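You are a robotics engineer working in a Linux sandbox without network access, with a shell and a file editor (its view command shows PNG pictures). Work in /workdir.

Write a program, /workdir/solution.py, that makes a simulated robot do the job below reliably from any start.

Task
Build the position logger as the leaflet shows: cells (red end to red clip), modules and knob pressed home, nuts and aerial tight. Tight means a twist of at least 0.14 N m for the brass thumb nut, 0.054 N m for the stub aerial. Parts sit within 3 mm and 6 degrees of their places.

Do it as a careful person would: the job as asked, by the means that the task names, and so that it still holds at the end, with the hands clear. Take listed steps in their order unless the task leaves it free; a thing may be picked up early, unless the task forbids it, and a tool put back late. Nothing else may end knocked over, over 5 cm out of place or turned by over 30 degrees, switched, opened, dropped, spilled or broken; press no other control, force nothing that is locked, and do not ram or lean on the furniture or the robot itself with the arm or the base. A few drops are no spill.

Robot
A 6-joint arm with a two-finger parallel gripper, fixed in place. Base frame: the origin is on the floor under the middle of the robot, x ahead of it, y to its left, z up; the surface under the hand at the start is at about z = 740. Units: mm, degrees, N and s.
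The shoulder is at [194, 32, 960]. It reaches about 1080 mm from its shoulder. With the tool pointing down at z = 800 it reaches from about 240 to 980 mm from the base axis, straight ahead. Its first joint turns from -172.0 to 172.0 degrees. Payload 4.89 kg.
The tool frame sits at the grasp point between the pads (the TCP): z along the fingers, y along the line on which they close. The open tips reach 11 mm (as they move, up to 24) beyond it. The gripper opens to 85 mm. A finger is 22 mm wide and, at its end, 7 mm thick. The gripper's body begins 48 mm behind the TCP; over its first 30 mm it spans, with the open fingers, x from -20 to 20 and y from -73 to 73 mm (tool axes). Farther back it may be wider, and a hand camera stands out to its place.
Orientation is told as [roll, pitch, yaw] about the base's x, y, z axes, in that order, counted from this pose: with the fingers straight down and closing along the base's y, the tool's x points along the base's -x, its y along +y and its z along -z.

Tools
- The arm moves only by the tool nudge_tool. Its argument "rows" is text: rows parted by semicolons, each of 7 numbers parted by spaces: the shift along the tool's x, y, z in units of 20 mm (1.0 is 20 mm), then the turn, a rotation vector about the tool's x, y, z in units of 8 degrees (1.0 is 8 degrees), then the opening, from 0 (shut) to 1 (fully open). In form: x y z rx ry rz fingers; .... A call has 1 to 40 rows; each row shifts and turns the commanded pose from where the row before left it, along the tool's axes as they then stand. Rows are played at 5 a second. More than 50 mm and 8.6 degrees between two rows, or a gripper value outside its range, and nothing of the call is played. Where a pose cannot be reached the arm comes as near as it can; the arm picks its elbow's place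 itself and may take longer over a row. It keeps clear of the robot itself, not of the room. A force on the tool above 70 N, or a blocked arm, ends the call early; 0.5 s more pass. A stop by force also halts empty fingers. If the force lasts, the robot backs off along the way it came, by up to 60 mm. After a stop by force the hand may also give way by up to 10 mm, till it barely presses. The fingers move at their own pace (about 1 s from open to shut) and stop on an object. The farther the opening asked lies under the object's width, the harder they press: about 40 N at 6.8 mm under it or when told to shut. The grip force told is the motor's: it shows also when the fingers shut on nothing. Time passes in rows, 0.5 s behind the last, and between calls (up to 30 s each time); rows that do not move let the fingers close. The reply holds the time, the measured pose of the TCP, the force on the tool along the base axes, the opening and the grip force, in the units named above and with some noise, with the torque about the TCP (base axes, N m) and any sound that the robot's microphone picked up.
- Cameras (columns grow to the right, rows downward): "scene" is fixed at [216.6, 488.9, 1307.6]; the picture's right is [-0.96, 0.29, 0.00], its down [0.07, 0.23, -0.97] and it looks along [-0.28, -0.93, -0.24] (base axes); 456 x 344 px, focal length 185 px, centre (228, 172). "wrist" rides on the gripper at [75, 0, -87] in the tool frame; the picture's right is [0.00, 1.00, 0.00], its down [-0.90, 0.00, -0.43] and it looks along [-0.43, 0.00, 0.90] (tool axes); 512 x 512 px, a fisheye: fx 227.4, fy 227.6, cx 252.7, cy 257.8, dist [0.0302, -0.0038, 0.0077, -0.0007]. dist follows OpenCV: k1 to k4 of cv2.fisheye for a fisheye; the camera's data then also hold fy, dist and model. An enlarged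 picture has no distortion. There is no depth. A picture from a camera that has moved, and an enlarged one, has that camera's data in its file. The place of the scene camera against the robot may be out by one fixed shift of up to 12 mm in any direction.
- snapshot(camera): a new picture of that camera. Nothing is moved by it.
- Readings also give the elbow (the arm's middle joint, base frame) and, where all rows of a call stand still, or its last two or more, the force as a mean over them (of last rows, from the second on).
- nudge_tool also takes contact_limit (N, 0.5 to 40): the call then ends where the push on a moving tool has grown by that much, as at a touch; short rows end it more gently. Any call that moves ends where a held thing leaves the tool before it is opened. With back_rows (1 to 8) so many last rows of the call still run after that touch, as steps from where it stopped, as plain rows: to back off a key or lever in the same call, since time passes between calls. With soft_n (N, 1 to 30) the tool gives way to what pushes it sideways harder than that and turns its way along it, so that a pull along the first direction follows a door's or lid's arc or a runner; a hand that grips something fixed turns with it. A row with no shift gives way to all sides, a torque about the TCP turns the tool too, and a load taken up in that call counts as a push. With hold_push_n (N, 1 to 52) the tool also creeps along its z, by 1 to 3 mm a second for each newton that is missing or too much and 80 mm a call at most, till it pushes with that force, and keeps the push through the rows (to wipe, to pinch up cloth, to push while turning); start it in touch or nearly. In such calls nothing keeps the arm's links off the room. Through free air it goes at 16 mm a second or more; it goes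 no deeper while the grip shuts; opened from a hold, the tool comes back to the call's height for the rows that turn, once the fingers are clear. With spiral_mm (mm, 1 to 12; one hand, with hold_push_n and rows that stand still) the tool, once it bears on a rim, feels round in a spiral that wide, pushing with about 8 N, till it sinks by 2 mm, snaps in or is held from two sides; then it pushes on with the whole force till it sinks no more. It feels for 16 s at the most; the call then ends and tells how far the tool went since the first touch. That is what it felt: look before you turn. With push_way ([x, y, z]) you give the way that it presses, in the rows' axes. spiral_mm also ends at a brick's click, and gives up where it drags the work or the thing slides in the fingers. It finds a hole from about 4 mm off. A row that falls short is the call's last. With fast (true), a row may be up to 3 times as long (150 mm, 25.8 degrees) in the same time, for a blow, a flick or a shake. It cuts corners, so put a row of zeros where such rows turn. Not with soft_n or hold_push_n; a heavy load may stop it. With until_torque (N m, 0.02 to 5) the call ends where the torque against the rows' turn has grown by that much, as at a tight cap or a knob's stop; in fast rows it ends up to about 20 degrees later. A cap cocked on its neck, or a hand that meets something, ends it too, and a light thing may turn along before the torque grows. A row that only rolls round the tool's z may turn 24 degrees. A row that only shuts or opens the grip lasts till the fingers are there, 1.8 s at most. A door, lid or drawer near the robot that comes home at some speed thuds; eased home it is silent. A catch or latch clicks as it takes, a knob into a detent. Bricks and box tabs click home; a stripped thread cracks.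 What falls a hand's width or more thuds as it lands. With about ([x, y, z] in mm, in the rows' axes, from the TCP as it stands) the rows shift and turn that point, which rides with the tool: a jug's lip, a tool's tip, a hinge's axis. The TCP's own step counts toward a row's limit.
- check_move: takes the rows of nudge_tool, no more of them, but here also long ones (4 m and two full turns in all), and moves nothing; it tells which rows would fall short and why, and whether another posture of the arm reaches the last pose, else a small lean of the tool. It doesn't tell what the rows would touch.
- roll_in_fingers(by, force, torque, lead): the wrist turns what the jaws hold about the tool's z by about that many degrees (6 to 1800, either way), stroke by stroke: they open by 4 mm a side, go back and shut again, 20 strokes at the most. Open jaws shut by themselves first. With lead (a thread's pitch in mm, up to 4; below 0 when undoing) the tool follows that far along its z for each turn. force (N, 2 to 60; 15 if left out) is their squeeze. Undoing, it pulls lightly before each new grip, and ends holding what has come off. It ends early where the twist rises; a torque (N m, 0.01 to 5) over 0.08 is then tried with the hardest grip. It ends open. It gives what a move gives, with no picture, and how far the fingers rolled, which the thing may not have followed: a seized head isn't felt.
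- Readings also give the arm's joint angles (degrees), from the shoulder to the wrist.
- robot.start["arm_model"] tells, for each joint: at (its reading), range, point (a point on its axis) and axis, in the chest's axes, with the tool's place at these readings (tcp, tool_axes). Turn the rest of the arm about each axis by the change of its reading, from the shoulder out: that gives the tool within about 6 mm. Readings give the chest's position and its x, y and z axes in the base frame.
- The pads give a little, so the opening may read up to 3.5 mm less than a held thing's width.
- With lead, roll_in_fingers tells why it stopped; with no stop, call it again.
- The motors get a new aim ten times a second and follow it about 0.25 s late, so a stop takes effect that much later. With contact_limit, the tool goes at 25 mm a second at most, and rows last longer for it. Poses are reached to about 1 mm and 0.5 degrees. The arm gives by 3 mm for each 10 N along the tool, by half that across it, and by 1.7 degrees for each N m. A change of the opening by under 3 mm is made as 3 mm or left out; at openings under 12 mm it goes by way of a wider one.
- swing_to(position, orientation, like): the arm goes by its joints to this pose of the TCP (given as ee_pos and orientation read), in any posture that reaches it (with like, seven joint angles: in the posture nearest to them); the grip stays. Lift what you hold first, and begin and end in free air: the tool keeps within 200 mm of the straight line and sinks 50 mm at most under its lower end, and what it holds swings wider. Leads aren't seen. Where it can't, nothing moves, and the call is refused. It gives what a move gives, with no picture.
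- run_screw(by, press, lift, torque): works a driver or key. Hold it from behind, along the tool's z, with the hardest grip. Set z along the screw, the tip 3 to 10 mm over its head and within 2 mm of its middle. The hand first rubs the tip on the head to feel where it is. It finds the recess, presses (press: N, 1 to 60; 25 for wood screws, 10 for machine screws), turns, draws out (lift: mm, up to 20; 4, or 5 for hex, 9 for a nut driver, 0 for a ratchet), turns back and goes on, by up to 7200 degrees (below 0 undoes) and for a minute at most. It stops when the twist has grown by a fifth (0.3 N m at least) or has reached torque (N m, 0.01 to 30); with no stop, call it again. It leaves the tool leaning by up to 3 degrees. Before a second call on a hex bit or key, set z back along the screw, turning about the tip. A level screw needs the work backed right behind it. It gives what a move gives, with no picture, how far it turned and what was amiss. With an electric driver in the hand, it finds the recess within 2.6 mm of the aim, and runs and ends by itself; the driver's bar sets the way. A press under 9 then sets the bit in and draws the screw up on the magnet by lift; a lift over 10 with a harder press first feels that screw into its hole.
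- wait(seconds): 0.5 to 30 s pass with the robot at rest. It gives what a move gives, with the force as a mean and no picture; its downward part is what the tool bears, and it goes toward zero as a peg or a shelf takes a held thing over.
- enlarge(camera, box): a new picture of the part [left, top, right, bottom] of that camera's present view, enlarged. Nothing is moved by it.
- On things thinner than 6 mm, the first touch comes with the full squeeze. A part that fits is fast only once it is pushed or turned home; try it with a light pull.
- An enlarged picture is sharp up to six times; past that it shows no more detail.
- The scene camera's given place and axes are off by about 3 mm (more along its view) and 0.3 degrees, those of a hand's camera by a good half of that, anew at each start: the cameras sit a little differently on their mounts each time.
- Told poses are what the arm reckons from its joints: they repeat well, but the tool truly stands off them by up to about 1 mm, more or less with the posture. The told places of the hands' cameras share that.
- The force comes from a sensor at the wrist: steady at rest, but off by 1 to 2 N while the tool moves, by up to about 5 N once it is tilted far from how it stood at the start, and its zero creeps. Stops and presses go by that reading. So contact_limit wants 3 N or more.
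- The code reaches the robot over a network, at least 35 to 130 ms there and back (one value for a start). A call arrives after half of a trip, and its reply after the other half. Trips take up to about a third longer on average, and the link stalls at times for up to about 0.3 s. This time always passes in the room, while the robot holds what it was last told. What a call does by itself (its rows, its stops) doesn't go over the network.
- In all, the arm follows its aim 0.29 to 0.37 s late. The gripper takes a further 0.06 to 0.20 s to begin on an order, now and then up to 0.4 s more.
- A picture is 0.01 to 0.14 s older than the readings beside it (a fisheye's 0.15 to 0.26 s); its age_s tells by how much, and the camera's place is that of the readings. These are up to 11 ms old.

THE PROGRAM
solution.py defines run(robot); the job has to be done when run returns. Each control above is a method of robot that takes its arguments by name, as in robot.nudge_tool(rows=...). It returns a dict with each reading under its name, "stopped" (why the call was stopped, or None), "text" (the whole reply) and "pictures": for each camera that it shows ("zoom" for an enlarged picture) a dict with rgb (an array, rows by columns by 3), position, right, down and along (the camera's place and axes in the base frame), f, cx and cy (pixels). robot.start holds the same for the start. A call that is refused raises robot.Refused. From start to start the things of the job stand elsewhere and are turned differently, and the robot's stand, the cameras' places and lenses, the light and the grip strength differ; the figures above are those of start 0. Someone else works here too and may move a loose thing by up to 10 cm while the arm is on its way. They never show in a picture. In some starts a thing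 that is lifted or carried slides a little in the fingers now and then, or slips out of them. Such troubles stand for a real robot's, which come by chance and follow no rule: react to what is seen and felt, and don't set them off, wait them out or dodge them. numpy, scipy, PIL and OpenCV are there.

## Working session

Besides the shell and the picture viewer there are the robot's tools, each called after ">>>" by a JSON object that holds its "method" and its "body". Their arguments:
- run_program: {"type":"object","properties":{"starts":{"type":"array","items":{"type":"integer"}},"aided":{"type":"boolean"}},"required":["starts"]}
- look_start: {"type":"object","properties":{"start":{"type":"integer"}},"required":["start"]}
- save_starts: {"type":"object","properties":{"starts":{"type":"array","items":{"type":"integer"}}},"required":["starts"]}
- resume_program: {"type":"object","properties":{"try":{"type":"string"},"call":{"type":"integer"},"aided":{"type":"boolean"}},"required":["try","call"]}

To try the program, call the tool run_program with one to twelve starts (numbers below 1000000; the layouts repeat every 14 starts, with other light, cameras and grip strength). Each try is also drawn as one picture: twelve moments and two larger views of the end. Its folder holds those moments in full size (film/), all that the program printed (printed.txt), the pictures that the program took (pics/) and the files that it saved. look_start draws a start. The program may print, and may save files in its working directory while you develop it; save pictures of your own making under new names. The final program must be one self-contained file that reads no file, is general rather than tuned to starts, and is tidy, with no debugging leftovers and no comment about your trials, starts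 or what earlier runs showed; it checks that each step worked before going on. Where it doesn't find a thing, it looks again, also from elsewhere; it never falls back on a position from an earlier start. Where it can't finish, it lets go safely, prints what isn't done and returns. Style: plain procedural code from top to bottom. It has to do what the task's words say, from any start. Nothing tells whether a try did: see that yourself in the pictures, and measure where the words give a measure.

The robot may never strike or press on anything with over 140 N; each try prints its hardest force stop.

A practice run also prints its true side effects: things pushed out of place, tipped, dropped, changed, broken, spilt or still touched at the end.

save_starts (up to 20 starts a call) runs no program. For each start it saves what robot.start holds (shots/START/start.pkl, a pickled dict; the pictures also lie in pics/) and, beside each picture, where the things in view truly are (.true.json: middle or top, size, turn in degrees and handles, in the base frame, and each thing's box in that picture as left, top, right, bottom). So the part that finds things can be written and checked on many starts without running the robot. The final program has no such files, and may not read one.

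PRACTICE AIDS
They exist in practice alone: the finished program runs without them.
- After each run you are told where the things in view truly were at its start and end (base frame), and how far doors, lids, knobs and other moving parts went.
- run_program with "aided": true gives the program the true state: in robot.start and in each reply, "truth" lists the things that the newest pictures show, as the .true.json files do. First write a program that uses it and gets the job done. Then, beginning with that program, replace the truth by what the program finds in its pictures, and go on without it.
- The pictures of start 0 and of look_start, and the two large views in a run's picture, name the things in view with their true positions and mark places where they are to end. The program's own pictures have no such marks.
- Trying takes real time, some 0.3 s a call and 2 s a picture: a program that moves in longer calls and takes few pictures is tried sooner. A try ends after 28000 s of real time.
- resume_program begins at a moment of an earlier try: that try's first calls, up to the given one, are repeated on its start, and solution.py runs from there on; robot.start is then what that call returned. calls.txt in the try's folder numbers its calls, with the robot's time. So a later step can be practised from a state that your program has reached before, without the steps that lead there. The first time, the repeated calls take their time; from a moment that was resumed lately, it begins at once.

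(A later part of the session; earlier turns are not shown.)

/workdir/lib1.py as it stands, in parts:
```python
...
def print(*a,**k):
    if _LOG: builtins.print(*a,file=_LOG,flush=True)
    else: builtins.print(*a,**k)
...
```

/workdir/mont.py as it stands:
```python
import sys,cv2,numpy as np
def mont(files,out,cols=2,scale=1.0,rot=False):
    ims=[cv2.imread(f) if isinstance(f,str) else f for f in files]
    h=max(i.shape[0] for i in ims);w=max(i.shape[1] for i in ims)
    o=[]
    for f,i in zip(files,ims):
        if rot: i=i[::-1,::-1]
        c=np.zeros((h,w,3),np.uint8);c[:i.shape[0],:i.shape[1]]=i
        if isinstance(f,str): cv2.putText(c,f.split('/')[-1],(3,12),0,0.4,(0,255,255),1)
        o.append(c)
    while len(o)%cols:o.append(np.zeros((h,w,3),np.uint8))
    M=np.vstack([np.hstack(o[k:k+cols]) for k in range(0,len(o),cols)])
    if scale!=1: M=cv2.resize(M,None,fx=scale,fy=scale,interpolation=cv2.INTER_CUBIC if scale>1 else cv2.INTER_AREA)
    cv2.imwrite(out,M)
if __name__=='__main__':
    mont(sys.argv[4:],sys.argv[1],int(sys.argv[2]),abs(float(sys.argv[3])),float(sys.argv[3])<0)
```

```bash
cd /workdir; cat src/e_fit.py; cat src/d_models.py | sed -n 1,153p
```

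```text
# ---------------------------------------------------------------- measuring a part's pose
TABLE_HUE = (-0.45, 0.3)


def balanced(rgb):
    """Colours as they would be with a neutral tray of brightness 150."""
    rgb = rgb * S.white_balance
    return np.minimum(rgb * (150 / max(np.median(rgb.max(-1)), 100)), 255).astype(np.float32)


def clear_of_fingers(view, pixels):
    x, y = np.moveaxis((pixels - [view["cx"], view["cy"]]) / view["f"], -1, 0)
    return inside(pixels) & ((y < 0.135) | (abs(x) < 0.23) & (y < 0.42))


def evidence(view, model, middle, span, masked=True):
    """A patch of the view round middle: how well each spot suits each paint, and its edges."""
    if "colours" not in view:
        view["colours"] = balanced(view["rgb"])
    along = unit(middle - view["eye"])
    right = unit(np.cross(view["axes"][1], along))
    axes = np.array([right, np.cross(along, right), along])
    distance = np.linalg.norm(middle - view["eye"])
    step = max(0.25, distance / view["f"] * 0.8)
    offsets = np.arange(-int(span / step), int(span / step) + 1) * step
    pixels = project(view, middle + offsets[:, None] * axes[0] + offsets[:, None, None] * axes[1])
    valid = clear_of_fingers(view, pixels) if masked else inside(pixels)
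    valid[[0, -1]] = valid[:, [0, -1]] = False
    rgb = sample(view["colours"], pixels)

    whole = view["colours"][::4, ::4]
    far = np.linalg.norm(np.moveaxis(np.mgrid[:512:4, :512:4][::-1], 0, -1) - project(view, middle), axis=-1)
    around = whole[far > min((model.radius + 2) * view["f"] / distance, 230)]
    hues = chroma(around)
    off_hue = np.minimum(np.linalg.norm(hues, axis=-1), np.linalg.norm(hues - TABLE_HUE, axis=-1))
    bare = (around.max(-1) > 95) & (off_hue < 0.3)
    background, ground = (colour_table(np.concatenate([c, c, c * 0.75, c * 0.5]), 0.7) + 3e-6
                          for c in (around, np.r_[around[bare], [[150, 150, 150]]]))
    bins = colour_bins(rgb)
    likelihoods = [np.mean([S.paints[p] for p in mix.split()], 0) for mix in model.paints]
    ratios = [np.maximum(like / background, np.minimum(like / ground, 3)) for like in likelihoods]
    layers = [np.clip(np.log(ratio + 0.1), -2, 2.5).astype(np.float32)[bins] for ratio in ratios]

    logs = cv2.GaussianBlur(np.log(rgb + 30), (0, 0), 0.8)
    gx, gy = (cv2.Sobel(logs, cv2.CV_32F, *order) / 8 for order in ((1, 0), (0, 1)))
    cos, sin = (gx * gx - gy * gy).sum(-1), (2 * gx * gy).sum(-1)
    power = np.hypot(cos, sin) + 1e-9
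    strength = power / (cv2.dilate(power, np.ones((5, 5))) + 0.002)
    layers += [cos / power * strength, sin / power * strength]
    solid = cv2.erode(valid.astype(np.uint8), np.ones((5, 5)))
    return types.SimpleNamespace(eye=view["eye"], axes=axes, f=distance / step, step=step, size=len(offsets),
                                 layers=np.array(layers) * solid, cover=valid.mean())


def blurred(patch, blur):
    """The patch's layers as one flat array, softened over blur mm."""
    layers = np.array([cv2.GaussianBlur(layer, (0, 0), blur / patch.step) for layer in patch.layers])
    layers[-2:] *= np.hypot(1, blur / patch.step)
    layers[-2:] /= np.maximum(np.hypot(*layers[-2:]), 1)
    return layers.ravel()


def scorer(model, patches, blur, thin, near=None):
    """A function that scores many poses of the model's middle against the patches.

    It uses one in thin of the samples. With near, they show as they do in that pose."""
    maps = [blurred(patch, blur) for patch in patches]
    exact = [near and visible(model, unit(patch.eye - near[1]) @ near[0]) for patch in patches]

    def score(axes, middles, parts=False):
        total = np.zeros((4, len(axes)))
        for patch, flat, seen in zip(patches, maps, exact):
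            if seen:
                faces, edges = (np.flatnonzero(weights)[::thin] for weights in seen)
                face_weights, edge_weights = seen[0][faces], seen[1][edges]
            else:
                faces = edges = slice(None, None, thin)
                sight = (np.einsum("hi,hij->hj", patch.eye - middles, axes) @ model.sights.T).argmax(1)
                face_weights, edge_weights = model.faces_seen[:, faces][sight], model.edges_seen[:, edges][sight]
            turn = (patch.axes @ axes).astype(np.float32).transpose(1, 0, 2)
            shift = ((middles - patch.eye) @ patch.axes.T).astype(np.float32).T[..., None]

            def spots(points):
                x, y, z = turn @ (points - model.middle).T.astype(np.float32) + shift
                column, row = (np.clip(a / z * np.float32(patch.f) + patch.size / 2, 0, patch.size - 1).astype(np.int32)
                               for a in (x, y))
                return row * patch.size + column

            area = patch.size**2
            total[0] += (flat[spots(model.points[faces]) + model.paint[faces] * area] * face_weights).sum(1)
            tx, ty = turn[:2] @ model.tangents[edges].T.astype(np.float32)
            at = spots(model.edges[edges]) + len(model.paints) * area
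            match = (flat[at] * (ty * ty - tx * tx) - flat[at + area] * 2 * tx * ty) / (tx * tx + ty * ty + 1e-6)
            total[1] += (match * edge_weights).sum(1)
            total[2] += face_weights.sum(-1)
            total[3] += edge_weights.sum(-1)
        return total if parts else (total[0] + 4 * (total[1] - 0.25 * total[3])) * thin / len(patches)

    return score


def climb(model, score, axes, middles, spread, rounds, children, freedom=np.eye(6)):
    """Improves many poses at once by trying small random changes along the rows of freedom."""
    rng = np.random.default_rng(len(axes))
    best = score(axes, middles)
    for size in np.geomspace(spread, spread / 3, rounds):
        steps = rng.normal(size=(len(axes), children, len(freedom))) * size @ freedom
        turns = Rotation.from_rotvec(steps[..., 3:].reshape(-1, 3) * 1.5 / model.radius).as_matrix()
        new_axes = turns.reshape(len(axes), children, 3, 3) @ axes[:, None]
        new_middles = middles[:, None] + steps[..., :3]
        scores = score(new_axes.reshape(-1, 3, 3), new_middles.reshape(-1, 3)).reshape(len(axes), children)
        pick = np.arange(len(axes)), scores.argmax(1)
        gain = scores[pick] > best
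        axes = np.where(gain[:, None, None], new_axes[pick], axes)
        middles = np.where(gain[:, None], new_middles[pick], middles)
        best = np.maximum(best, scores[pick])
    order = np.argsort(-best)
    return axes[order], middles[order], best[order]


def distinct(model, axes, middles, count):
    """The first count poses that differ from each other."""
    kept = []
    columns = slice(2, 3) if model.round else slice(0, 3)
    for i in range(len(axes)):
        if all(abs(axes[i] - axes[j])[:, columns].max() > 0.25 or np.linalg.norm(middles[i] - middles[j]) > 4
               for j in kept):
            kept.append(i)
        if len(kept) == count:
            break
    return axes[kept], middles[kept]


def polish(model, patches, axes, middle, freedom=np.eye(6)):
    """The exact pose near a rough one, by a cloud of trials that shrinks round the best."""
    rng = np.random.default_rng(1)
    spread = np.eye(len(freedom)) * 0.6
    for blur, thin in ((0.6, 3), (0.3, 2)):
        score = scorer(model, patches, blur, thin, (axes, middle))
        for _ in range(7):
            trials = rng.normal(size=(90, len(freedom))) @ spread
            steps = trials @ freedom
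            turns = Rotation.from_rotvec(steps[:, 3:] * 1.5 / model.radius).as_matrix()
            best = np.argsort(-score(turns @ axes, middle + steps[:, :3]))[:15]
            step = steps[best].mean(0)
            axes, middle = Rotation.from_rotvec(step[3:] * 1.5 / model.radius).as_matrix() @ axes, middle + step[:3]
            spread = np.linalg.cholesky(0.6 * trials[best].T @ trials[best] / 15 + 0.3 * spread.T @ spread).T
    score = scorer(model, patches, 0.3, 1, (axes, middle))
    colour, edge, area, length = score(axes[None], middle[None], True)[:, 0]
    return types.SimpleNamespace(axes=axes, middle=middle, origin=middle - axes @ model.middle, colour=colour / area,
                                 edge=edge / length, score=score(axes[None], middle[None])[0])


def frames(ups):
    """Rotations whose z axes are ups, with level y axes."""
    level = unit(np.cross(Z, ups) + 1e-6 * Y)
    return np.stack([np.cross(level, ups), level, ups], -1)


def resting(model, score):
    """The score with a penalty for poses that sink into the ground or float above it."""
    def total(axes, middles):
        corners = (model.corners[::1 + 2 * model.round] - model.middle) @ axes.transpose(0, 2, 1) + middles[:, None]
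        sunk, afloat = (height_over(heights, corners).min(1) for heights in S.support)
        return score(axes, middles) - 20 * np.maximum(-sunk - 1.5, 0) - 8 * np.clip(afloat - 1.5, 0, 5)

    return total


def face_the_dot(pose, views):
    """Turns the receiver, whose top is otherwise square, so that its solder dot is in its place."""
    steps = np.linspace(-1.2, 1.2, 13)
    disc = np.array([[1.5 + x, 1 + y, 16.1] for x in steps for y in steps if np.hypot(x, y) < 1.25])
    twins = pose.axes @ rot(Z, [0, 90, 180, 270])
    spots = disc @ twins.transpose(0, 2, 1) + pose.origin
    contrast = sum(sample(view["rgb"].mean(-1), project(view, spots)).std(1) for view in views)
    pose.axes = twins[contrast.argmax()]
    pose.lead = 100 * (contrast.max() / np.sort(contrast)[-2] - 1)


def measure(kind, views, middle, thorough=True):
    """The pose of a part of this kind near middle that suits the views best."""
    model = S.models[kind]
    patches = [evidence(view, model, middle, model.radius + 14) for view in views]
    axes = frames(directions(200 if model.round else 110))
    if not model.round:
        axes = (axes[:, None] @ rot(Z, np.arange(0, 360, 15))).reshape(-1, 3, 3)

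    grid = middle + np.mgrid[-10:11:2, -10:11:2, -10:11:2].reshape(3, -1).T
    weight = 0
    for patch in patches:
        like = cv2.GaussianBlur(np.maximum(patch.layers[:-2].max(0), 0), (0, 0), model.radius / 2.5 / patch.step)
        local = (grid - patch.eye) @ patch.axes.T
        weight = weight + sample(like, local[:, :2] / local[:, 2:] * patch.f + patch.size // 2)
    starts = np.array([grid[weight.argmax()], middle])
    if model.round:
        starts = np.r_[starts, starts[0] + 4 * directions(12), starts[0] + model.radius / 2 * directions(8)]
    sights = (np.einsum("vi,hij->hvj", [unit(p.eye - middle) for p in patches], axes) @ model.sights.T).argmax(-1)
    centres = model.faces_seen @ (model.points - model.middle) / model.faces_seen.sum(1, keepdims=True)
    middles = (starts[:, None] - np.einsum("hij,hj->hi", axes, centres[sights].mean(1))).reshape(-1, 3)
    axes = np.tile(axes, (len(starts), 1, 1))

    score = resting(model, scorer(model, patches, 1.5, len(model.points) // 150 | 1))
    order = np.argsort(-score(axes, middles))[:160 if thorough else 50]
    axes, middles, _ = climb(model, score, axes[order], middles[order], 2.0, 7, 8)
    score = resting(model, scorer(model, patches, 0.8, len(model.points) // 300 | 1))
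    axes, middles, _ = climb(model, score, *distinct(model, axes, middles, 16 if thorough else 6), 1.2, 8, 20)
    if model.round:
        twins, pivot = rot(X, [0, 180]), model.middle
    else:
        twins, pivot = np.r_[rot(Z, [0, 90, 180, 270]), rot(Z, [0, 90, 180, 270]) @ rot(X, 180)], 11.2 * Z
    shifts = (twins - np.eye(3)) @ (model.middle - pivot) @ axes[0].T
    axes, middles = np.r_[axes[:4], axes[0] @ twins], np.r_[middles[:4], middles[0] + shifts]
    axes, middles, _ = climb(model, score, axes, middles, 0.8, 6, 20)
    poses = [polish(model, patches, *pose) for pose in zip(*distinct(model, axes, middles, 4 if thorough else 1))]
    for pose in poses:
        pose.score += resting(model, lambda *_: 0)(pose.axes[None], pose.middle[None])[0]
    poses.sort(key=lambda pose: -pose.score)
    rivals = [p.score for p in poses if abs(p.axes - poses[0].axes)[:, 2 if model.round else 0].max() > 0.6]
    poses[0].kind, poses[0].lead = kind, poses[0].score - max(rivals, default=0)
    if kind == "receiver" and poses[0].axes[2, 2] > 0.9:
        face_the_dot(poses[0], views)
    return poses[0]




def refine(kind, views, axes, middle, freedom=np.eye(6), masked=True):
    """The pose of a part that is known to stand within a few mm of this one."""
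    model = S.models[kind]
    patches = [evidence(view, model, middle, model.radius + 12, masked) for view in views]
    score = scorer(model, patches, 1.0, len(model.points) // 400 | 1)
    found = climb(model, score, np.tile(axes, (10, 1, 1)), np.tile(middle, (10, 1)), 2.5, 8, 16, freedom)
    pose = polish(model, patches, found[0][0], found[1][0], freedom)
    pose.kind = kind
    return pose


def placed(kind, axes, origin):
    return types.SimpleNamespace(kind=kind, axes=axes, origin=origin, middle=origin + axes @ S.models[kind].middle)


def convincing(pose):
    return pose.edge > 0.36 and pose.colour > 0.1 and pose.score > 150
# ---------------------------------------------------------------- what the parts look like
# Each paint's plain colour, then how it shows in shade, in glare and lit by the blue table.
PAINTS = {
    "teal": ((4, 135, 125), (3, 80, 75), (110, 185, 175), (0, 80, 115)),
    "blue": ((0, 78, 175), (0, 35, 95), (70, 130, 215), (0, 50, 140)),
    "red": ((190, 28, 7), (95, 15, 5), (250, 120, 110), (85, 5, 25)),
    "yellow": ((208, 162, 5), (130, 100, 4), (245, 210, 90), (100, 110, 10)),
    "lemon": ((225, 194, 29), (120, 105, 15), (255, 240, 100), (140, 150, 30)),
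    "purple": ((106, 27, 153), (55, 10, 85), (165, 110, 205), (45, 15, 130)),
    "white": ((225, 214, 203), (160, 148, 137), (255, 250, 245), (240, 225, 205)),
    "shaded": ((153, 145, 133), (80, 76, 66), (245, 232, 218), (90, 105, 120)),
    "tan": ((206, 162, 125), (106, 81, 55), (245, 200, 165), (130, 120, 110)),
    "black": ((20, 16, 10), (2, 1, 2), (75, 70, 62), (3, 28, 50)),
    "hole": ((40, 32, 18), (0, 0, 0), (106, 96, 78), (60, 20, 0)),
    "rim": ((135, 126, 78), (59, 57, 29), (217, 201, 137), (70, 90, 80)),
    "metal": ((160, 152, 142), (75, 73, 68), (250, 245, 245), (70, 110, 150)),
    "brass": ((163, 121, 12), (90, 68, 4), (254, 204, 79), (55, 70, 8)),
    "clear": ((120, 135, 138), (150, 150, 150), (60, 65, 68), (70, 120, 90)),
    "glare": ((254, 210, 110), (250, 190, 50), (255, 240, 220), (255, 225, 180)),
}


def box(x, y, z0, z1, width, depth, top, side=None, bottom=None, turn=0):
    corners = np.array([[1, -1], [1, 1], [-1, 1], [-1, -1]]) * [width / 2, depth / 2]
    return corners @ rot(Z, turn)[:2, :2].T + [x, y], z0, z1, top, side or top, bottom or side or top


def rod(x, y, z0, z1, diameter, top, side=None, bottom=None, facets=20):
    corners = rot(Z, np.arange(facets) * 360 / facets)[:, :2, 0] * diameter / 2 * 1.006
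    return corners + [x, y], z0, z1, top, side or top, bottom or side or top


def module(name, label, *fittings):
    _, _, width, depth, colour = PADS[name]
    solids = [box(0, 0, 10.3, 12, width, depth, colour, "rim", colour), box(0, 0, 0, 10.3, PLUGS[name], 5.8, "black"),
              box(0, -3.3, 0.8, 8.8, 3.5, 0.9, "black"), *fittings]
    return solids + [box(0, 2.2 - depth / 2, 12, 12.02, label, 2.6, colour + " white")] * (label > 0)


def bore(length, diameter):
    return [rod(0, 0, length, length + 0.02, diameter, "hole"), rod(0, 0, -0.02, 0, diameter, "hole")]


SOLIDS = {
    "radio": module("radio", 11.4, box(-1, 2, 12, 14.5, 16.1, 13.1, "metal"), rod(10, 6, 12, 13.5, 2.3, "brass")),
    "receiver": module("receiver", 0, box(0, 0, 12, 16, 22, 22, "tan"), box(0, 0, 16, 16.02, 18, 18, "white")),
    "compass": module("compass", 14.3, box(0, 2.5, 12, 12.7, 4.2, 4.2, "black"),
                      box(6, 7, 12, 12.8, 1.6, 2.8, "black")),
    "controller": module("controller", 24.7, box(-20.6, 0, 12, 14.7, 6.4, 7.3, "metal"),
                         box(2, 2, 12, 12.7, 6.8, 6.8, "black", turn=45),
                         box(-9, 3, 12, 13.4, 3.2, 4.2, "metal black"), box(14, 3, 12, 13.4, 3.2, 4.2, "metal black")),
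    "encoder": module("encoder", 17.9, box(0, 0, 12, 18.4, 12, 12, "metal"), rod(0, 0, 18.4, 22.2, 7, "metal"),
                      rod(0, 0, 22.2, 39, 6, "metal")),
    "screen": module("screen", 14.7, box(0, 2, 12, 13.6, 34, 23, "black black metal", "black"),
                     box(0, -8.5, 13.6, 13.62, 15, 2, "brass")),
    "charger": module("charger", 16.4, box(0, 9.7, 12, 14.6, 7.2, 6, "metal"), box(0, 0, 12, 13.3, 5, 4, "black")),
    "cell": [rod(0, 0, 0, 56.8, 18.2, "lemon", "lemon", "metal"), rod(0, 0, 56.8, 64.4, 18.3, "red")],
    "pillar": [rod(0, 0, 0, 24, 10.5, "white", "shaded", "white"), *bore(24, 5.5)],
    "nut": [rod(0, 0, 5, 14, 19.1, "brass glare", "brass", "brass glare", facets=24),
            rod(0, 0, 0, 5, 10.3, "brass glare"), *bore(14, 4.6)],
    "knob": [rod(0, 0, 0, 16, 17.2, "black"), rod(0, 0, 16, 16.02, 13.8, "metal white")],
    "aerial": [rod(0, 0, 0, 12, 13.5, "brass glare", "brass"), rod(0, 0, 12, 27, 12.5, "black"),
               rod(0, 0, 27, 57, 9, "black")],
    "handle": [box(0, 0, 14.5, 23.5, 59.5, 13.5, "black"), *(box(x, 0, 3, 14.5, 9.5, 9.5, "black") for x in (-24, 24))],
    "cover": [box(0, 0, 0, 3, 210, 140, "clear"), box(*HANDLE, 14.5, 23.5, 59.5, 13.5, "black"),
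              rod(*AERIAL_POST, 3, 3.02, 11, "clear"), rod(*PADS["encoder"][:2], 3, 3.02, 9, "clear"),
              *(rod(u, v, 3, 3.02, 6, "clear") for u, v in STUDS)],
}


def directions(count):
    """Unit vectors spread evenly over the sphere."""
    z = np.linspace(1, -1, count)
    turn = np.arange(count) * np.pi * (3 - np.sqrt(5))
    return np.stack([np.sqrt(1 - z * z) * np.cos(turn), np.sqrt(1 - z * z) * np.sin(turn), z], 1)


def build_model(solids):
    """Sample points on the faces and edges of a set of prisms."""
    rng = np.random.default_rng(0)
    faces, edges, hulls = [], [], []
    for corners, z0, z1, top, side, bottom in solids:
        low, high = (np.c_[corners, np.full(len(corners), z)] for z in (z0, z1))
        sides = np.roll(low, -1, 0) - low
        outward = unit(np.cross(sides, Z))
        hulls.append((np.r_[outward, [Z, -Z]], np.r_[(outward * low).sum(1), z1, -z0]))
        patches = [(ring.mean(0), ring[i] - ring.mean(0), sides[i], 0.5, normal, paint)
                   for ring, normal, paint in ((high, Z, top), (low, -Z, bottom)) for i in range(len(low))]
        lines = []
        for i in range(len(low)):
            if z1 - z0 > 0.5:
                patches.append((low[i], sides[i], (z1 - z0) * Z, 1, outward[i], side))
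                lines += [(high[i], sides[i], outward[i], Z, False), (low[i], sides[i], outward[i], -Z, False),
                          (low[i], (z1 - z0) * Z, outward[i], outward[i - 1], len(low) == 20)]
            else:
                lines.append((high[i], sides[i], Z, Z, False) if z0 > 0 else (low[i], sides[i], -Z, -Z, False))
        for start, a, b, share, normal, paint in patches:
            area = np.linalg.norm(np.cross(a, b)) * share
            count = int(area / (1.5 if paint != "clear" else 12) + rng.random())
            s, t = (np.arange(count) + rng.random()) / max(count, 1), (np.arange(count) * 0.618034 + rng.random()) % 1
            s, t = (s, t) if share == 1 else (np.sqrt(s), np.sqrt(s) * t)
            faces += [(start + i * a + j * b, normal, paint) for i, j in zip(s, t)]
        for start, line, first, second, smooth in lines:
            count = int(np.linalg.norm(line) / 0.7 + rng.random())
            edges += [(start + (i + 0.5) / count * line, unit(line), first, second, smooth) for i in range(count)]
    corners = np.concatenate([np.c_[s[0], np.full(len(s[0]), z)] for s in solids for z in s[1:3]])
    model = types.SimpleNamespace(hulls=hulls, corners=corners, round=len(solids[0][0]) > 4)
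    model.middle = Z * corners[:, 2].max() / 2
    model.radius = np.linalg.norm(corners - model.middle, axis=1).max()
    model.points, model.normals, paints = map(np.array, zip(*faces))
    model.paints, model.paint = np.unique(paints, return_inverse=True)
    model.edges, model.tangents, model.first, model.second, model.smooth = map(np.array, zip(*edges))
    model.sights = directions(300)
    model.faces_seen, model.edges_seen = map(np.array, zip(*(visible(model, d) for d in model.sights)))
    return model


def visible(model, sight):
    """How much of each face sample, and which edge samples, show from the direction sight."""
    first, second = model.first @ sight > 0, model.second @ sight > 0
    weights = np.r_[np.maximum(model.normals @ sight, 0), np.where(model.smooth, first ^ second, first | second)]
    front = np.flatnonzero(weights)
    starts = np.r_[model.points + 0.005 * model.normals, model.edges + 0.05 * (model.first + model.second)][front]
    for normals, levels in model.hulls:
        rate = normals @ sight + 1e-9
        reach = (levels - starts @ normals.T) / rate
        weights[front[np.maximum(reach[:, rate < 0].max(1), 0) < reach[:, rate > 0].min(1)]] = 0
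    weights = weights.astype(np.float32)
    faces, edges = np.split(weights, [len(model.points)])
    return faces, edges * np.linalg.norm(np.cross(model.tangents, sight), axis=1)


def colour_bins(rgb):
    """Index of each colour in a table over two chromas and the brightness."""
    light = np.log(rgb.max(-1).astype(np.float32) + 20)
    cells = np.concatenate([chroma(rgb) * 12 + 28, (light[..., None] - 3) * 7], -1)
    return np.ravel_multi_index(np.moveaxis(cells.astype(int), -1, 0), (56, 56, 20), mode="clip")


def colour_table(rgb, blur):
    counts = np.bincount(colour_bins(rgb).ravel(), minlength=56 * 56 * 20).reshape(56, 56, 20)
    return ndimage.gaussian_filter((counts / counts.sum()).astype(np.float32), blur).ravel()


def paint_table(palette):
    """How likely each colour is on a paint: its plain colour blended with one of the others, at any usual contrast."""
    rng = np.random.default_rng(0)
    plain, others = np.array(palette[0]), rng.choice(palette[1:], 20000)
    rgb = (plain + (others - plain) * rng.random((20000, 1))**1.5) * rng.uniform(0.82, 1.18, (20000, 1))
    rgb += rng.normal(0, 13, (20000, 1)) * (1 - rgb / 150)
    return colour_table(np.clip(rgb, 0, 255), 0.9)
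```

```bash
cd /workdir; python - <<'E'
import cv2, numpy as np
a=[cv2.imread(f'runs/037_start{s}/{o}.jpg') for s,o in ((227,'o064'),(222,'o062'),(222,'o065'),(213,'o100'),(229,'o096'))]
cv2.imwrite('a.png',np.vstack(a))
b=[cv2.imread(f'runs/037_start{s}/{o}.jpg') for s,o in ((227,'b985'),(222,'b975'),(213,'b1800'),(229,'b1812'))]
cv2.imwrite('b.png',np.vstack([np.hstack(b[:2]),np.hstack(b[2:])]))
E
cat rf.py rp.py | head -120
```

```text
"""replay of a final-build run: calibrates from its pictures"""
from rp import *
import rp
def raw(run,call):
    f=shots(run)[call]; j={k:np.array(v) for k,v in json.load(open(f)).items()}
    return dict(j,f=float(j['f']),cx=float(j['cx']),cy=float(j['cy']),rgb=cv2.imread(f[:-5]+'.png')[:,:,::-1].copy())
def calib(run,xy=None):
    d=f'/workdir/runs/{run}'
    sh=sorted(shots(run))
    j={k:np.array(v) for k,v in json.load(open(d+'/pics/001_wrist.json')).items()}
    pic=dict(j,f=float(j['f']),cx=float(j['cx']),cy=float(j['cy']),rgb=cv2.imread(d+'/pics/001_wrist.png')[:,:,::-1].copy())
    S.mount=np.zeros(6); S.camera_shift=np.zeros(3); S.lens=pic
    s,x,y,_=match_board(calibrated(pic),SHOULDER,1100,6,range(0,360,15))
    if xy is not None: x,y=xy
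    s,x,y,yaw=match_board(calibrated(raw(run,sh[0])),(x,y),120,3,range(0,360,6))
    pics=[raw(run,c) for c in sh[1:9]]
    view=calibrated(pics[0])
    _,x,y,yaw=match_board(view,(x,y),15,1.5,yaw+np.arange(-6,6.1)); set_board(x,y,0,yaw)
    share=fit_board(pics)
    tray=sample(view["rgb"],project(view,world(*np.mgrid[-20:130:3,-130:-90:3],TRAY)))
    grey=np.median(tray.reshape(-1,3),0); S.white_balance=grey.mean()/grey
    S.loose,S.fitted=[],[]
    S.clutter=np.zeros(GRID_U.shape,np.float32); update_heights()
    print('board',share,S.board,S.mount,grey)
"""replay of run logs"""
import glob,json,pickle,time,os,sys
for f in sorted(glob.glob('/workdir/src/[a-i]_*.py')): exec(compile(''.join('\n' if l.rstrip().endswith('#D') else l.replace('#F ','') for l in open(f)),f,'exec'))
from mont import mont
np.set_printoptions(precision=2,suppress=True,linewidth=200)
S.paints={k:paint_table(v) for k,v in PAINTS.items()}
class M(dict):
    def __missing__(self,k): self[k]=build_model(SOLIDS[k]); return self[k]
S.models=M(); S.kit=kit_heights(); S.kinds=[k for k,_ in STEPS]
S.board_area = grown((S.kit >= BOARD) & rectangle(0, 0, 240, 170), 5)
def state(run,step=0):
    kept,calls=pickle.load(open(f'/workdir/runs/{run}/step{step}.pkl','rb'))
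    kept['clutter']=cv2.imdecode(kept['clutter'],-1).astype(np.float32); vars(S).update(kept); update_heights()
def fits(run,tag=None,kind=None,calls=None):
    state(run)
    d=f'/workdir/runs/{run}'
    idx={}
    for f in glob.glob(d+'/pics/*_zoom.json'):
        idx[int(os.path.basename(f).split('_')[0])]=f[:-5]+'.png'
    shots=[int(l.split()[0]) for l in open(d+'/calls.txt') if 'enlarge' in l]
    files=[idx[k] for k in sorted(idx)]
    idx=dict(zip(shots[::-1],files[::-1])); ks=sorted(idx)
    for call,t,views,pose,held,meas in pickle.load(open(d+'/fits.pkl','rb')):
        if tag and not t.startswith(tag) or kind and pose['kind'] not in kind.split() or calls and call not in calls: continue
        mine=[k for k in ks if k<=call][-len(views):]
        V=[dict(v,rgb=cv2.imread(idx[k])[:,:,::-1].copy()) for v,k in zip(views,mine)]
        yield types.SimpleNamespace(call=call,tag=t,views=V,pose=types.SimpleNamespace(**pose),held=held and types.SimpleNamespace(**held),tool=meas)
def draw(view,pose,half=None,size=300,kind=None):
    m=S.models[kind or pose.kind]; c=project(view,pose.middle); half=half or min((m.radius+5)*view['f']/np.linalg.norm(pose.middle-view['eye']),256); k=size/2/half
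    im=cv2.warpAffine(view['rgb'][:,:,::-1].copy(),np.array([[k,0,size/2-k*c[0]],[0,k,size/2-k*c[1]]]),(size,size),flags=cv2.INTER_CUBIC)
    e=visible(m,unit(view['eye']-pose.middle)@pose.axes)[1]>0
    for p in ((project(view,m.edges[e]@pose.axes.T+pose.origin)-c)*k+size/2)[::2]: cv2.circle(im,(int(p[0]*4),int(p[1]*4)),3,(255,0,255),-1,cv2.LINE_AA,2)
    return im
def describe(p):
    return f"{p.kind} {on_board(p.middle).round(1)} tilt {angle(p.axes[:, 2], Z):.0f} s{p.score:.0f} e{p.edge:.2f} c{p.colour:.2f} lead {getattr(p,'lead',0):.0f}"
def shots(run):
    d=f'/workdir/runs/{run}'
    files=sorted(glob.glob(d+'/pics/*_zoom.json'),key=lambda f:int(os.path.basename(f).split('_')[0]))
    calls=[int(l.split()[0]) for l in open(d+'/calls.txt') if 'enlarge' in l]
    return dict(zip(calls[::-1],files[::-1]))
def view_of(run,call):
    f=shots(run)[call]; j={k:np.array(v) for k,v in json.load(open(f)).items()}
    return calibrated(dict(j,f=float(j['f']),cx=float(j['cx']),cy=float(j['cy']),rgb=cv2.imread(f[:-5]+'.png')[:,:,::-1].copy()))
```

View /workdir/a.png

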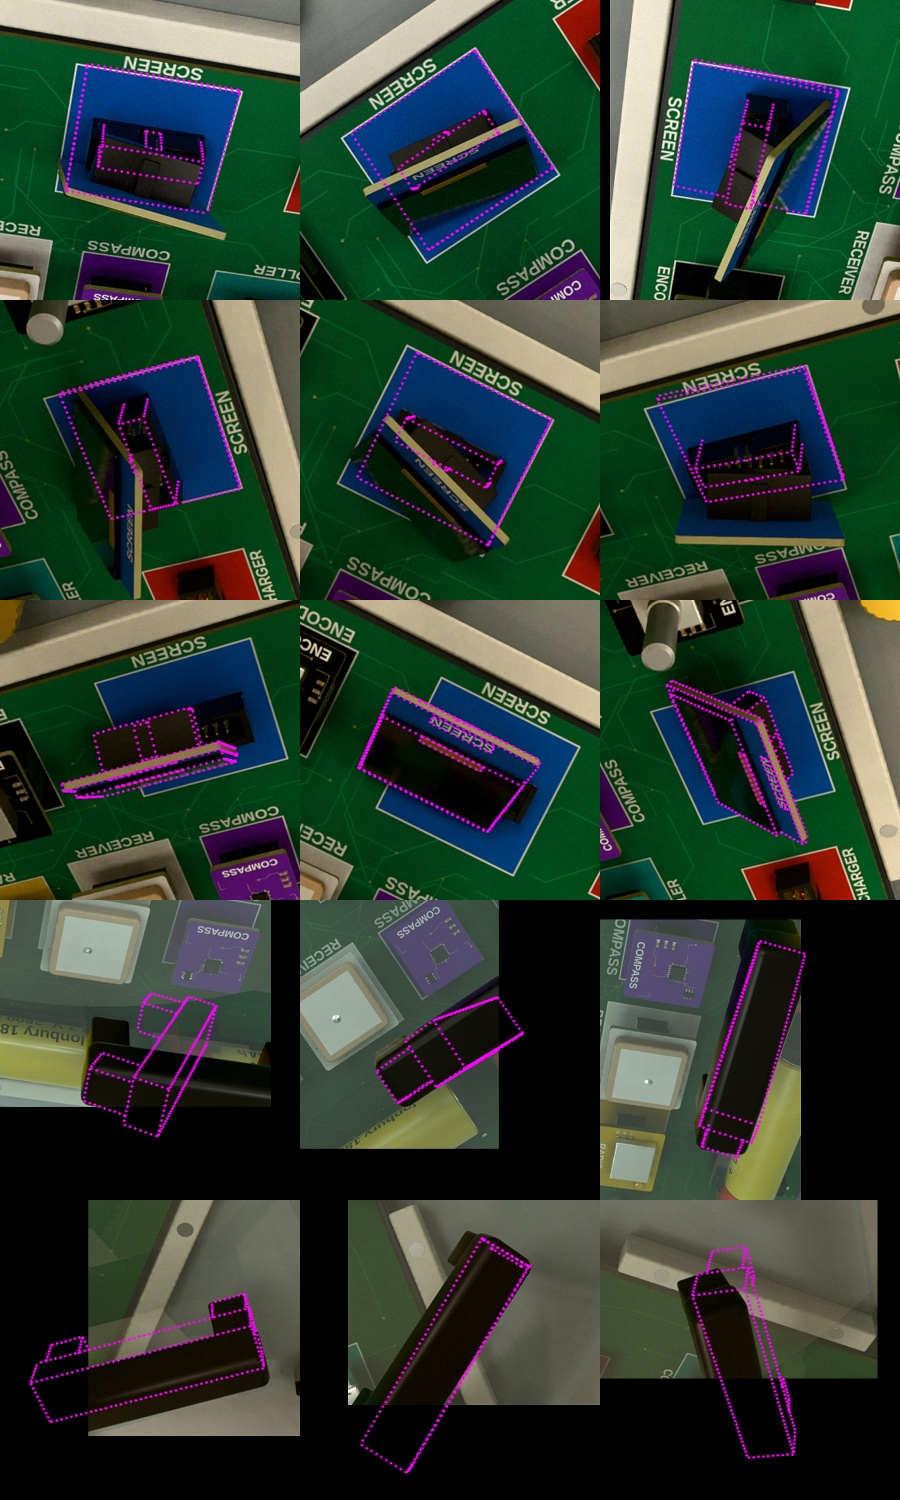

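View /workdir/b.png

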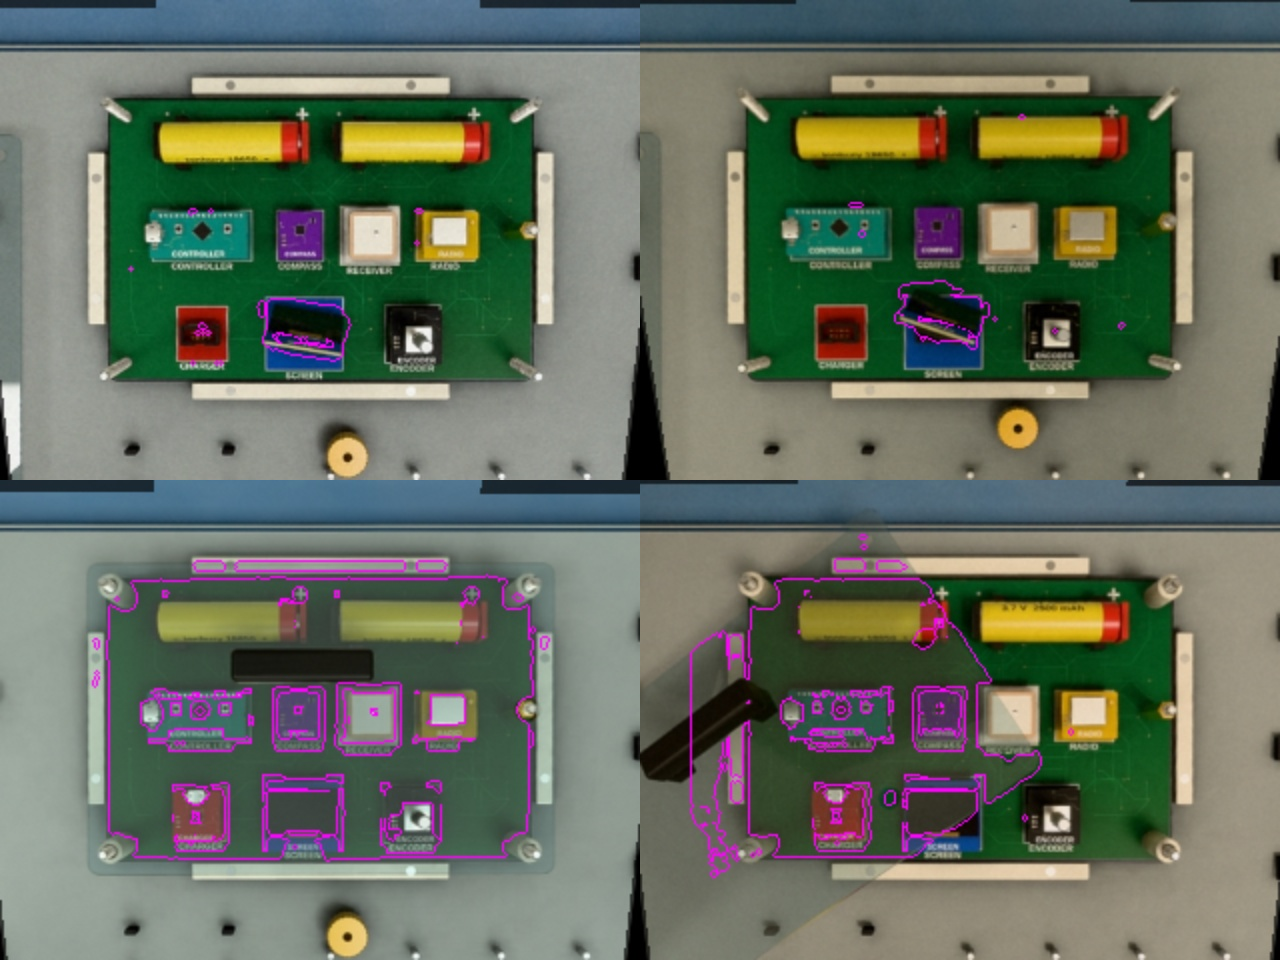

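```bash
cd /workdir; grep -rIl -i -E "deadline|you have until" runs/03[5-7]*/printed.txt runs/03[5-7]*/calls.txt 2>/dev/null | head; ls runs/037_start213 | grep -v -E "jpg|pkl|map" ; for d in runs/03[4-7]_*; do echo $d $(stat -c %y $d/calls.txt | cut -c1-19); done | awk 'NR%4==0'
```

```text
calls.txt
film
film.png
out.txt
pics
printed.txt
solution.py
runs/034_start211 1970-01-01 00:00:00
runs/034_start215 1970-01-01 00:00:00
runs/035_start218 1970-01-01 00:00:00
runs/035_start227 1970-01-01 00:00:00
runs/036_start225 1970-01-01 00:00:00
runs/036_start7310 1970-01-01 00:00:00
runs/037_start222 1970-01-01 00:00:00
```

```bash
cd /workdir; cat runs/0[23]*/out.txt | grep -a identify | python -c "
import sys,re
rows=[]
for l in sys.stdin:
    m=re.search(r'\] (\w+) \[.*tilt (\d+) s(-?\d+) e(-?[\d.]+) c(-?[\d.]+)',l)
    if m: rows.append((m[1],int(m[2]),int(m[3]),float(m[4]),float(m[5]),l.strip()[:150]))
print(len(rows))
for r in rows:
    if r[3]>0.44 and r[2]>0 and not (r[4]>0.1 and r[2]>150): print(r[5])
" | head -40; echo; for f in runs/0[23]*/out.txt; do awk -v f=$f '/STEP/{k=$5} /left the fingers/{print k}' $f; done | sort | uniq -c; sed -n 1,60p src/a_geometry.py
```

```text
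1800
304 350s identify [121.26 123.94 747.55] compass [122.9 121.8 746.7] tilt 0 s178 e0.64 c-0.83 lead 178 [o025]
418 456s identify [122.15 123.53 747.66] compass [122.7 121.9 746.3] tilt 0 s196 e0.66 c-0.84 lead 196 [o028]
481 526s identify [ -71.02 -116.62  759.1 ] cell [ -70.9 -116.5  758.6] tilt 89 s512 e0.62 c0.07 lead 751 [o035]
583 626s identify [121.28 123.98 747.55] compass [122.7 122.  746.3] tilt 1 s182 e0.64 c-0.83 lead 182 [o041]
697 732s identify [122.31 123.74 747.65] compass [122.9 122.  746.4] tilt 1 s190 e0.66 c-0.86 lead 190 [o044]
751 793s identify [ -70.94 -116.46  758.8 ] cell [ -71.1 -116.5  758.6] tilt 90 s517 e0.61 c0.08 lead 768 [o050]
853 894s identify [122.19 123.76 747.55] compass [122.7 122.  746.4] tilt 1 s192 e0.65 c-0.85 lead 192 [o056]
967 1000s identify [122.55 123.84 747.65] compass [122.7 122.  746.3] tilt 1 s182 e0.65 c-0.87 lead 182 [o059]
1030 1072s identify [ -70.88 -116.48  758.62] cell [ -71.  -116.5  758.8] tilt 89 s520 e0.61 c0.09 lead 764 [o066]
1125 1165s identify [121.36 123.69 747.56] compass [122.8 121.9 746.4] tilt 1 s182 e0.64 c-0.84 lead 182 [o071]
1239 1272s identify [122.39 123.66 747.65] compass [122.9 121.9 746.9] tilt 0 s165 e0.62 c-0.83 lead 165 [o074]
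1311 1357s identify [ -71.02 -116.59  758.96] cell [ -71.  -116.3  758.5] tilt 89 s508 e0.61 c0.06 lead 758 [o082]
1404 1452s identify [121.58 123.76 747.55] compass [123.  121.9 746.5] tilt 1 s192 e0.65 c-0.83 lead 192 [o087]
1527 1569s identify [122.23 123.62 747.65] compass [122.7 122.1 746. ] tilt 1 s153 e0.64 c-0.92 lead 153 [o091]
1581 1631s identify [ -70.89 -116.49  758.8 ] cell [ -70.9 -116.5  758.7] tilt 89 s482 e0.60 c0.06 lead 751 [o097]
1638 1687s identify [ -70.67 -116.32  757.99] cell [ -70.9 -116.4  758.9] tilt 90 s476 e0.58 c0.07 lead 476 [o098]
1674 1726s identify [121.93 123.72 747.56] compass [122.9 122.  746.6] tilt 0 s249 e0.66 c-0.66 lead 249 [o102]
1683 1735s identify [ -90.93 -116.42  757.48] cell [ -70.6 -116.6  759.1] tilt 89 s324 e0.46 c0.07 lead 324 [o103]
1797 1845s identify [ -70.59 -115.95  757.94] cell [ -71.1 -116.4  758.8] tilt 89 s494 e0.61 c0.05 lead 494 [o106]
1806 1854s identify [122.32 123.68 747.66] compass [122.8 122.2 746.1] tilt 1 s235 e0.66 c-0.70 lead 235 [o107]
1842 1897s identify [ -88.86 -116.34  757.57] cell [ -70.9 -116.4  758.8] tilt 89 s306 e0.49 c0.00 lead 306 [o111]
1878 1942s identify [ -69.22 -162.46  758.74] cell [ -69.  -162.6  759.3] tilt 91 s566 e0.64 c0.10 lead 736 [o115]
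2008 2086s identify [121.04 123.91 747.56] compass [122.9 122.  746.4] tilt 0 s173 e0.63 c-0.84 lead 173 [o122]
2131 2204s identify [122.45 123.54 747.66] compass [122.8 122.  746.6] tilt 1 s200 e0.66 c-0.84 lead 200 [o126]
2425 2568s identify [121.1  124.11 747.55] compass [123.  122.1 746.3] tilt 1 s180 e0.63 c-0.80 lead 180 [o146]
2548 2686s identify [122.38 123.74 747.66] compass [122.9 121.7 746.8] tilt 0 s178 e0.66 c-0.91 lead 178 [o150]
2686 2827s identify [121.51 124.04 747.54] compass [122.8 122.  746.5] tilt 0 s155 e0.64 c-0.93 lead 155 [o160]
2818 2953s identify [122.26 123.44 747.66] compass [122.9 122.1 746.2] tilt 0 s160 e0.64 c-0.90 lead 160 [o165]
2967 3108s identify [121.6  123.94 747.55] compass [122.9 121.6 746.7] tilt 0 s151 e0.63 c-0.92 lead 151 [o176]
3090 3225s identify [122.26 123.93 747.65] compass [122.9 122.  746.5] tilt 1 s187 e0.66 c-0.89 lead 187 [o180]
3219 3357s identify [121.29 123.9  747.56] compass [122.8 122.  746.6] tilt 1 s167 e0.63 c-0.83 lead 167 [o189]
3342 3474s identify [122.09 123.55 747.65] compass [122.7 122.  746.7] tilt 1 s171 e0.65 c-0.91 lead 171 [o193]
3471 3606s identify [121.87 123.67 747.55] compass [122.9 122.  746.3] tilt 1 s144 e0.62 c-0.90 lead 144 [o202]
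3594 3724s identify [122.32 123.87 747.65] compass [122.8 121.9 746.3] tilt 1 s168 e0.65 c-0.90 lead 168 [o206]
3725 3858s identify [121.04 123.93 747.55] compass [122.7 122.1 746.5] tilt 1 s176 e0.66 c-0.91 lead 176 [o215]
3848 3975s identify [122.6  123.47 747.65] compass [122.9 122.  746.6] tilt 1 s196 e0.65 c-0.83 lead 196 [o219]
3986 4121s identify [121.68 123.99 747.55] compass [122.9 122.1 746.4] tilt 1 s195 e0.65 c-0.82 lead 195 [o229]
4109 4238s identify [122.14 123.57 747.65] compass [122.9 121.9 746.4] tilt 1 s186 e0.66 c-0.90 lead 186 [o233]
4247 4380s identify [121.68 123.79 747.55] compass [122.9 122.  746.3] tilt 1 s179 e0.65 c-0.89 lead 179 [o243]

      5 cell
      1 controller
      1 encoder
      2 nut
import re
import types
from contextlib import suppress

import cv2
import numpy as np
from scipy import ndimage
from scipy.optimize import least_squares
from scipy.spatial.transform import Rotation

S = types.SimpleNamespace()
X, Y, Z = np.eye(3)

# ---------------------------------------------------------------- the kit
# Board frame: u along the labels, v towards the cell holders, z as in the base frame.
TABLE, TRAY, BOARD = 740.0, 750.0, 759.5
TABLE_FRONT, LEAFLET_FOOT = -255, 115
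TRAY_OUTLINE = (0, -55, 620, 300)
PADS = {  # middle u, v, module width, depth, colour
    "radio": (61.0, 2.0, 26, 22, "yellow"),
    "receiver": (23.8, 2.0, 26, 26, "white"),
    "compass": (-10.3, 2.0, 20, 22, "purple"),
    "controller": (-58.5, 2.0, 46, 22, "teal"),
    "encoder": (45.0, -46.2, 24, 26, "black"),
    "screen": (-8.3, -46.2, 35, 33, "blue"),
    "charger": (-58.5, -46.2, 22, 24, "red"),
}
PLUGS = {  # width of the plug under each module
    "radio": 15.3, "receiver": 17.8, "compass": 12.8, "controller": 25.5,
    "encoder": 20.3, "screen": 22.9, "charger": 15.3,
}
CELL_SEATS = [(-42, 47), (42, 47)]
STUDS = [(-95, 60), (95, 60), (95, -60), (-95, -60)]
AERIAL_POST, HANDLE = (92.5, 3.4), (-8, 22)
# Middle u, v, width, depth and top of what is fixed to the tray, then of the board and what it bears.
HOLDERS = ([(170, v, width, 13, 756) for v, width in ((45, 19), (-15, 24), (-75, 21))]
           + [(245, v, width, 13, 756) for v, width in ((45, 32), (-15, 29), (-75, 21), (-140, 27))]
           + [(u, v, 4, 4, 758.5) for u in (5, 47, 89, 131) for v in (-117, -167)]
           + [(180, v, 4, 4, 758.5) for v in (-127, -173)]
           + [(u, v, 6, 4, 757) for u in (-94, -46) for v in (-104.5, -127.5, -150.5, -173.5)]
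           + [(-215, v, 100, 10, 762) for v in (10, -120)])
FITTINGS = ([(0, 0, 210, 140, BOARD), (0, 0, 124, 158, BOARD), (0, 0, 228, 84, BOARD)]
            + [(u, v, 0.65 * width + 2, 9, 767.5) for u, v, width, _, _ in PADS.values()]
            + [(u, v, 68, 12, 762) for u, v in CELL_SEATS]
            + [(u + side, v, 8, 24, 770.5) for u, v in CELL_SEATS for side in (-24, 24)]
            + [(u + side, v, 3, 16, 776.5) for u, v in CELL_SEATS for side in (-34, 34)]
            + [(u, v, 5, 5, 794.5) for u, v in STUDS + [AERIAL_POST]])


# ---------------------------------------------------------------- geometry
def rot(axis, degrees):
    return Rotation.from_rotvec(np.multiply.outer(np.radians(degrees), axis)).as_matrix()


def unit(v):
    return v / (np.linalg.norm(v, axis=-1, keepdims=True) + 1e-12)


def angle(a, b):
    return np.degrees(np.arccos(np.clip(np.sum(a * b, -1), -1, 1)))
```

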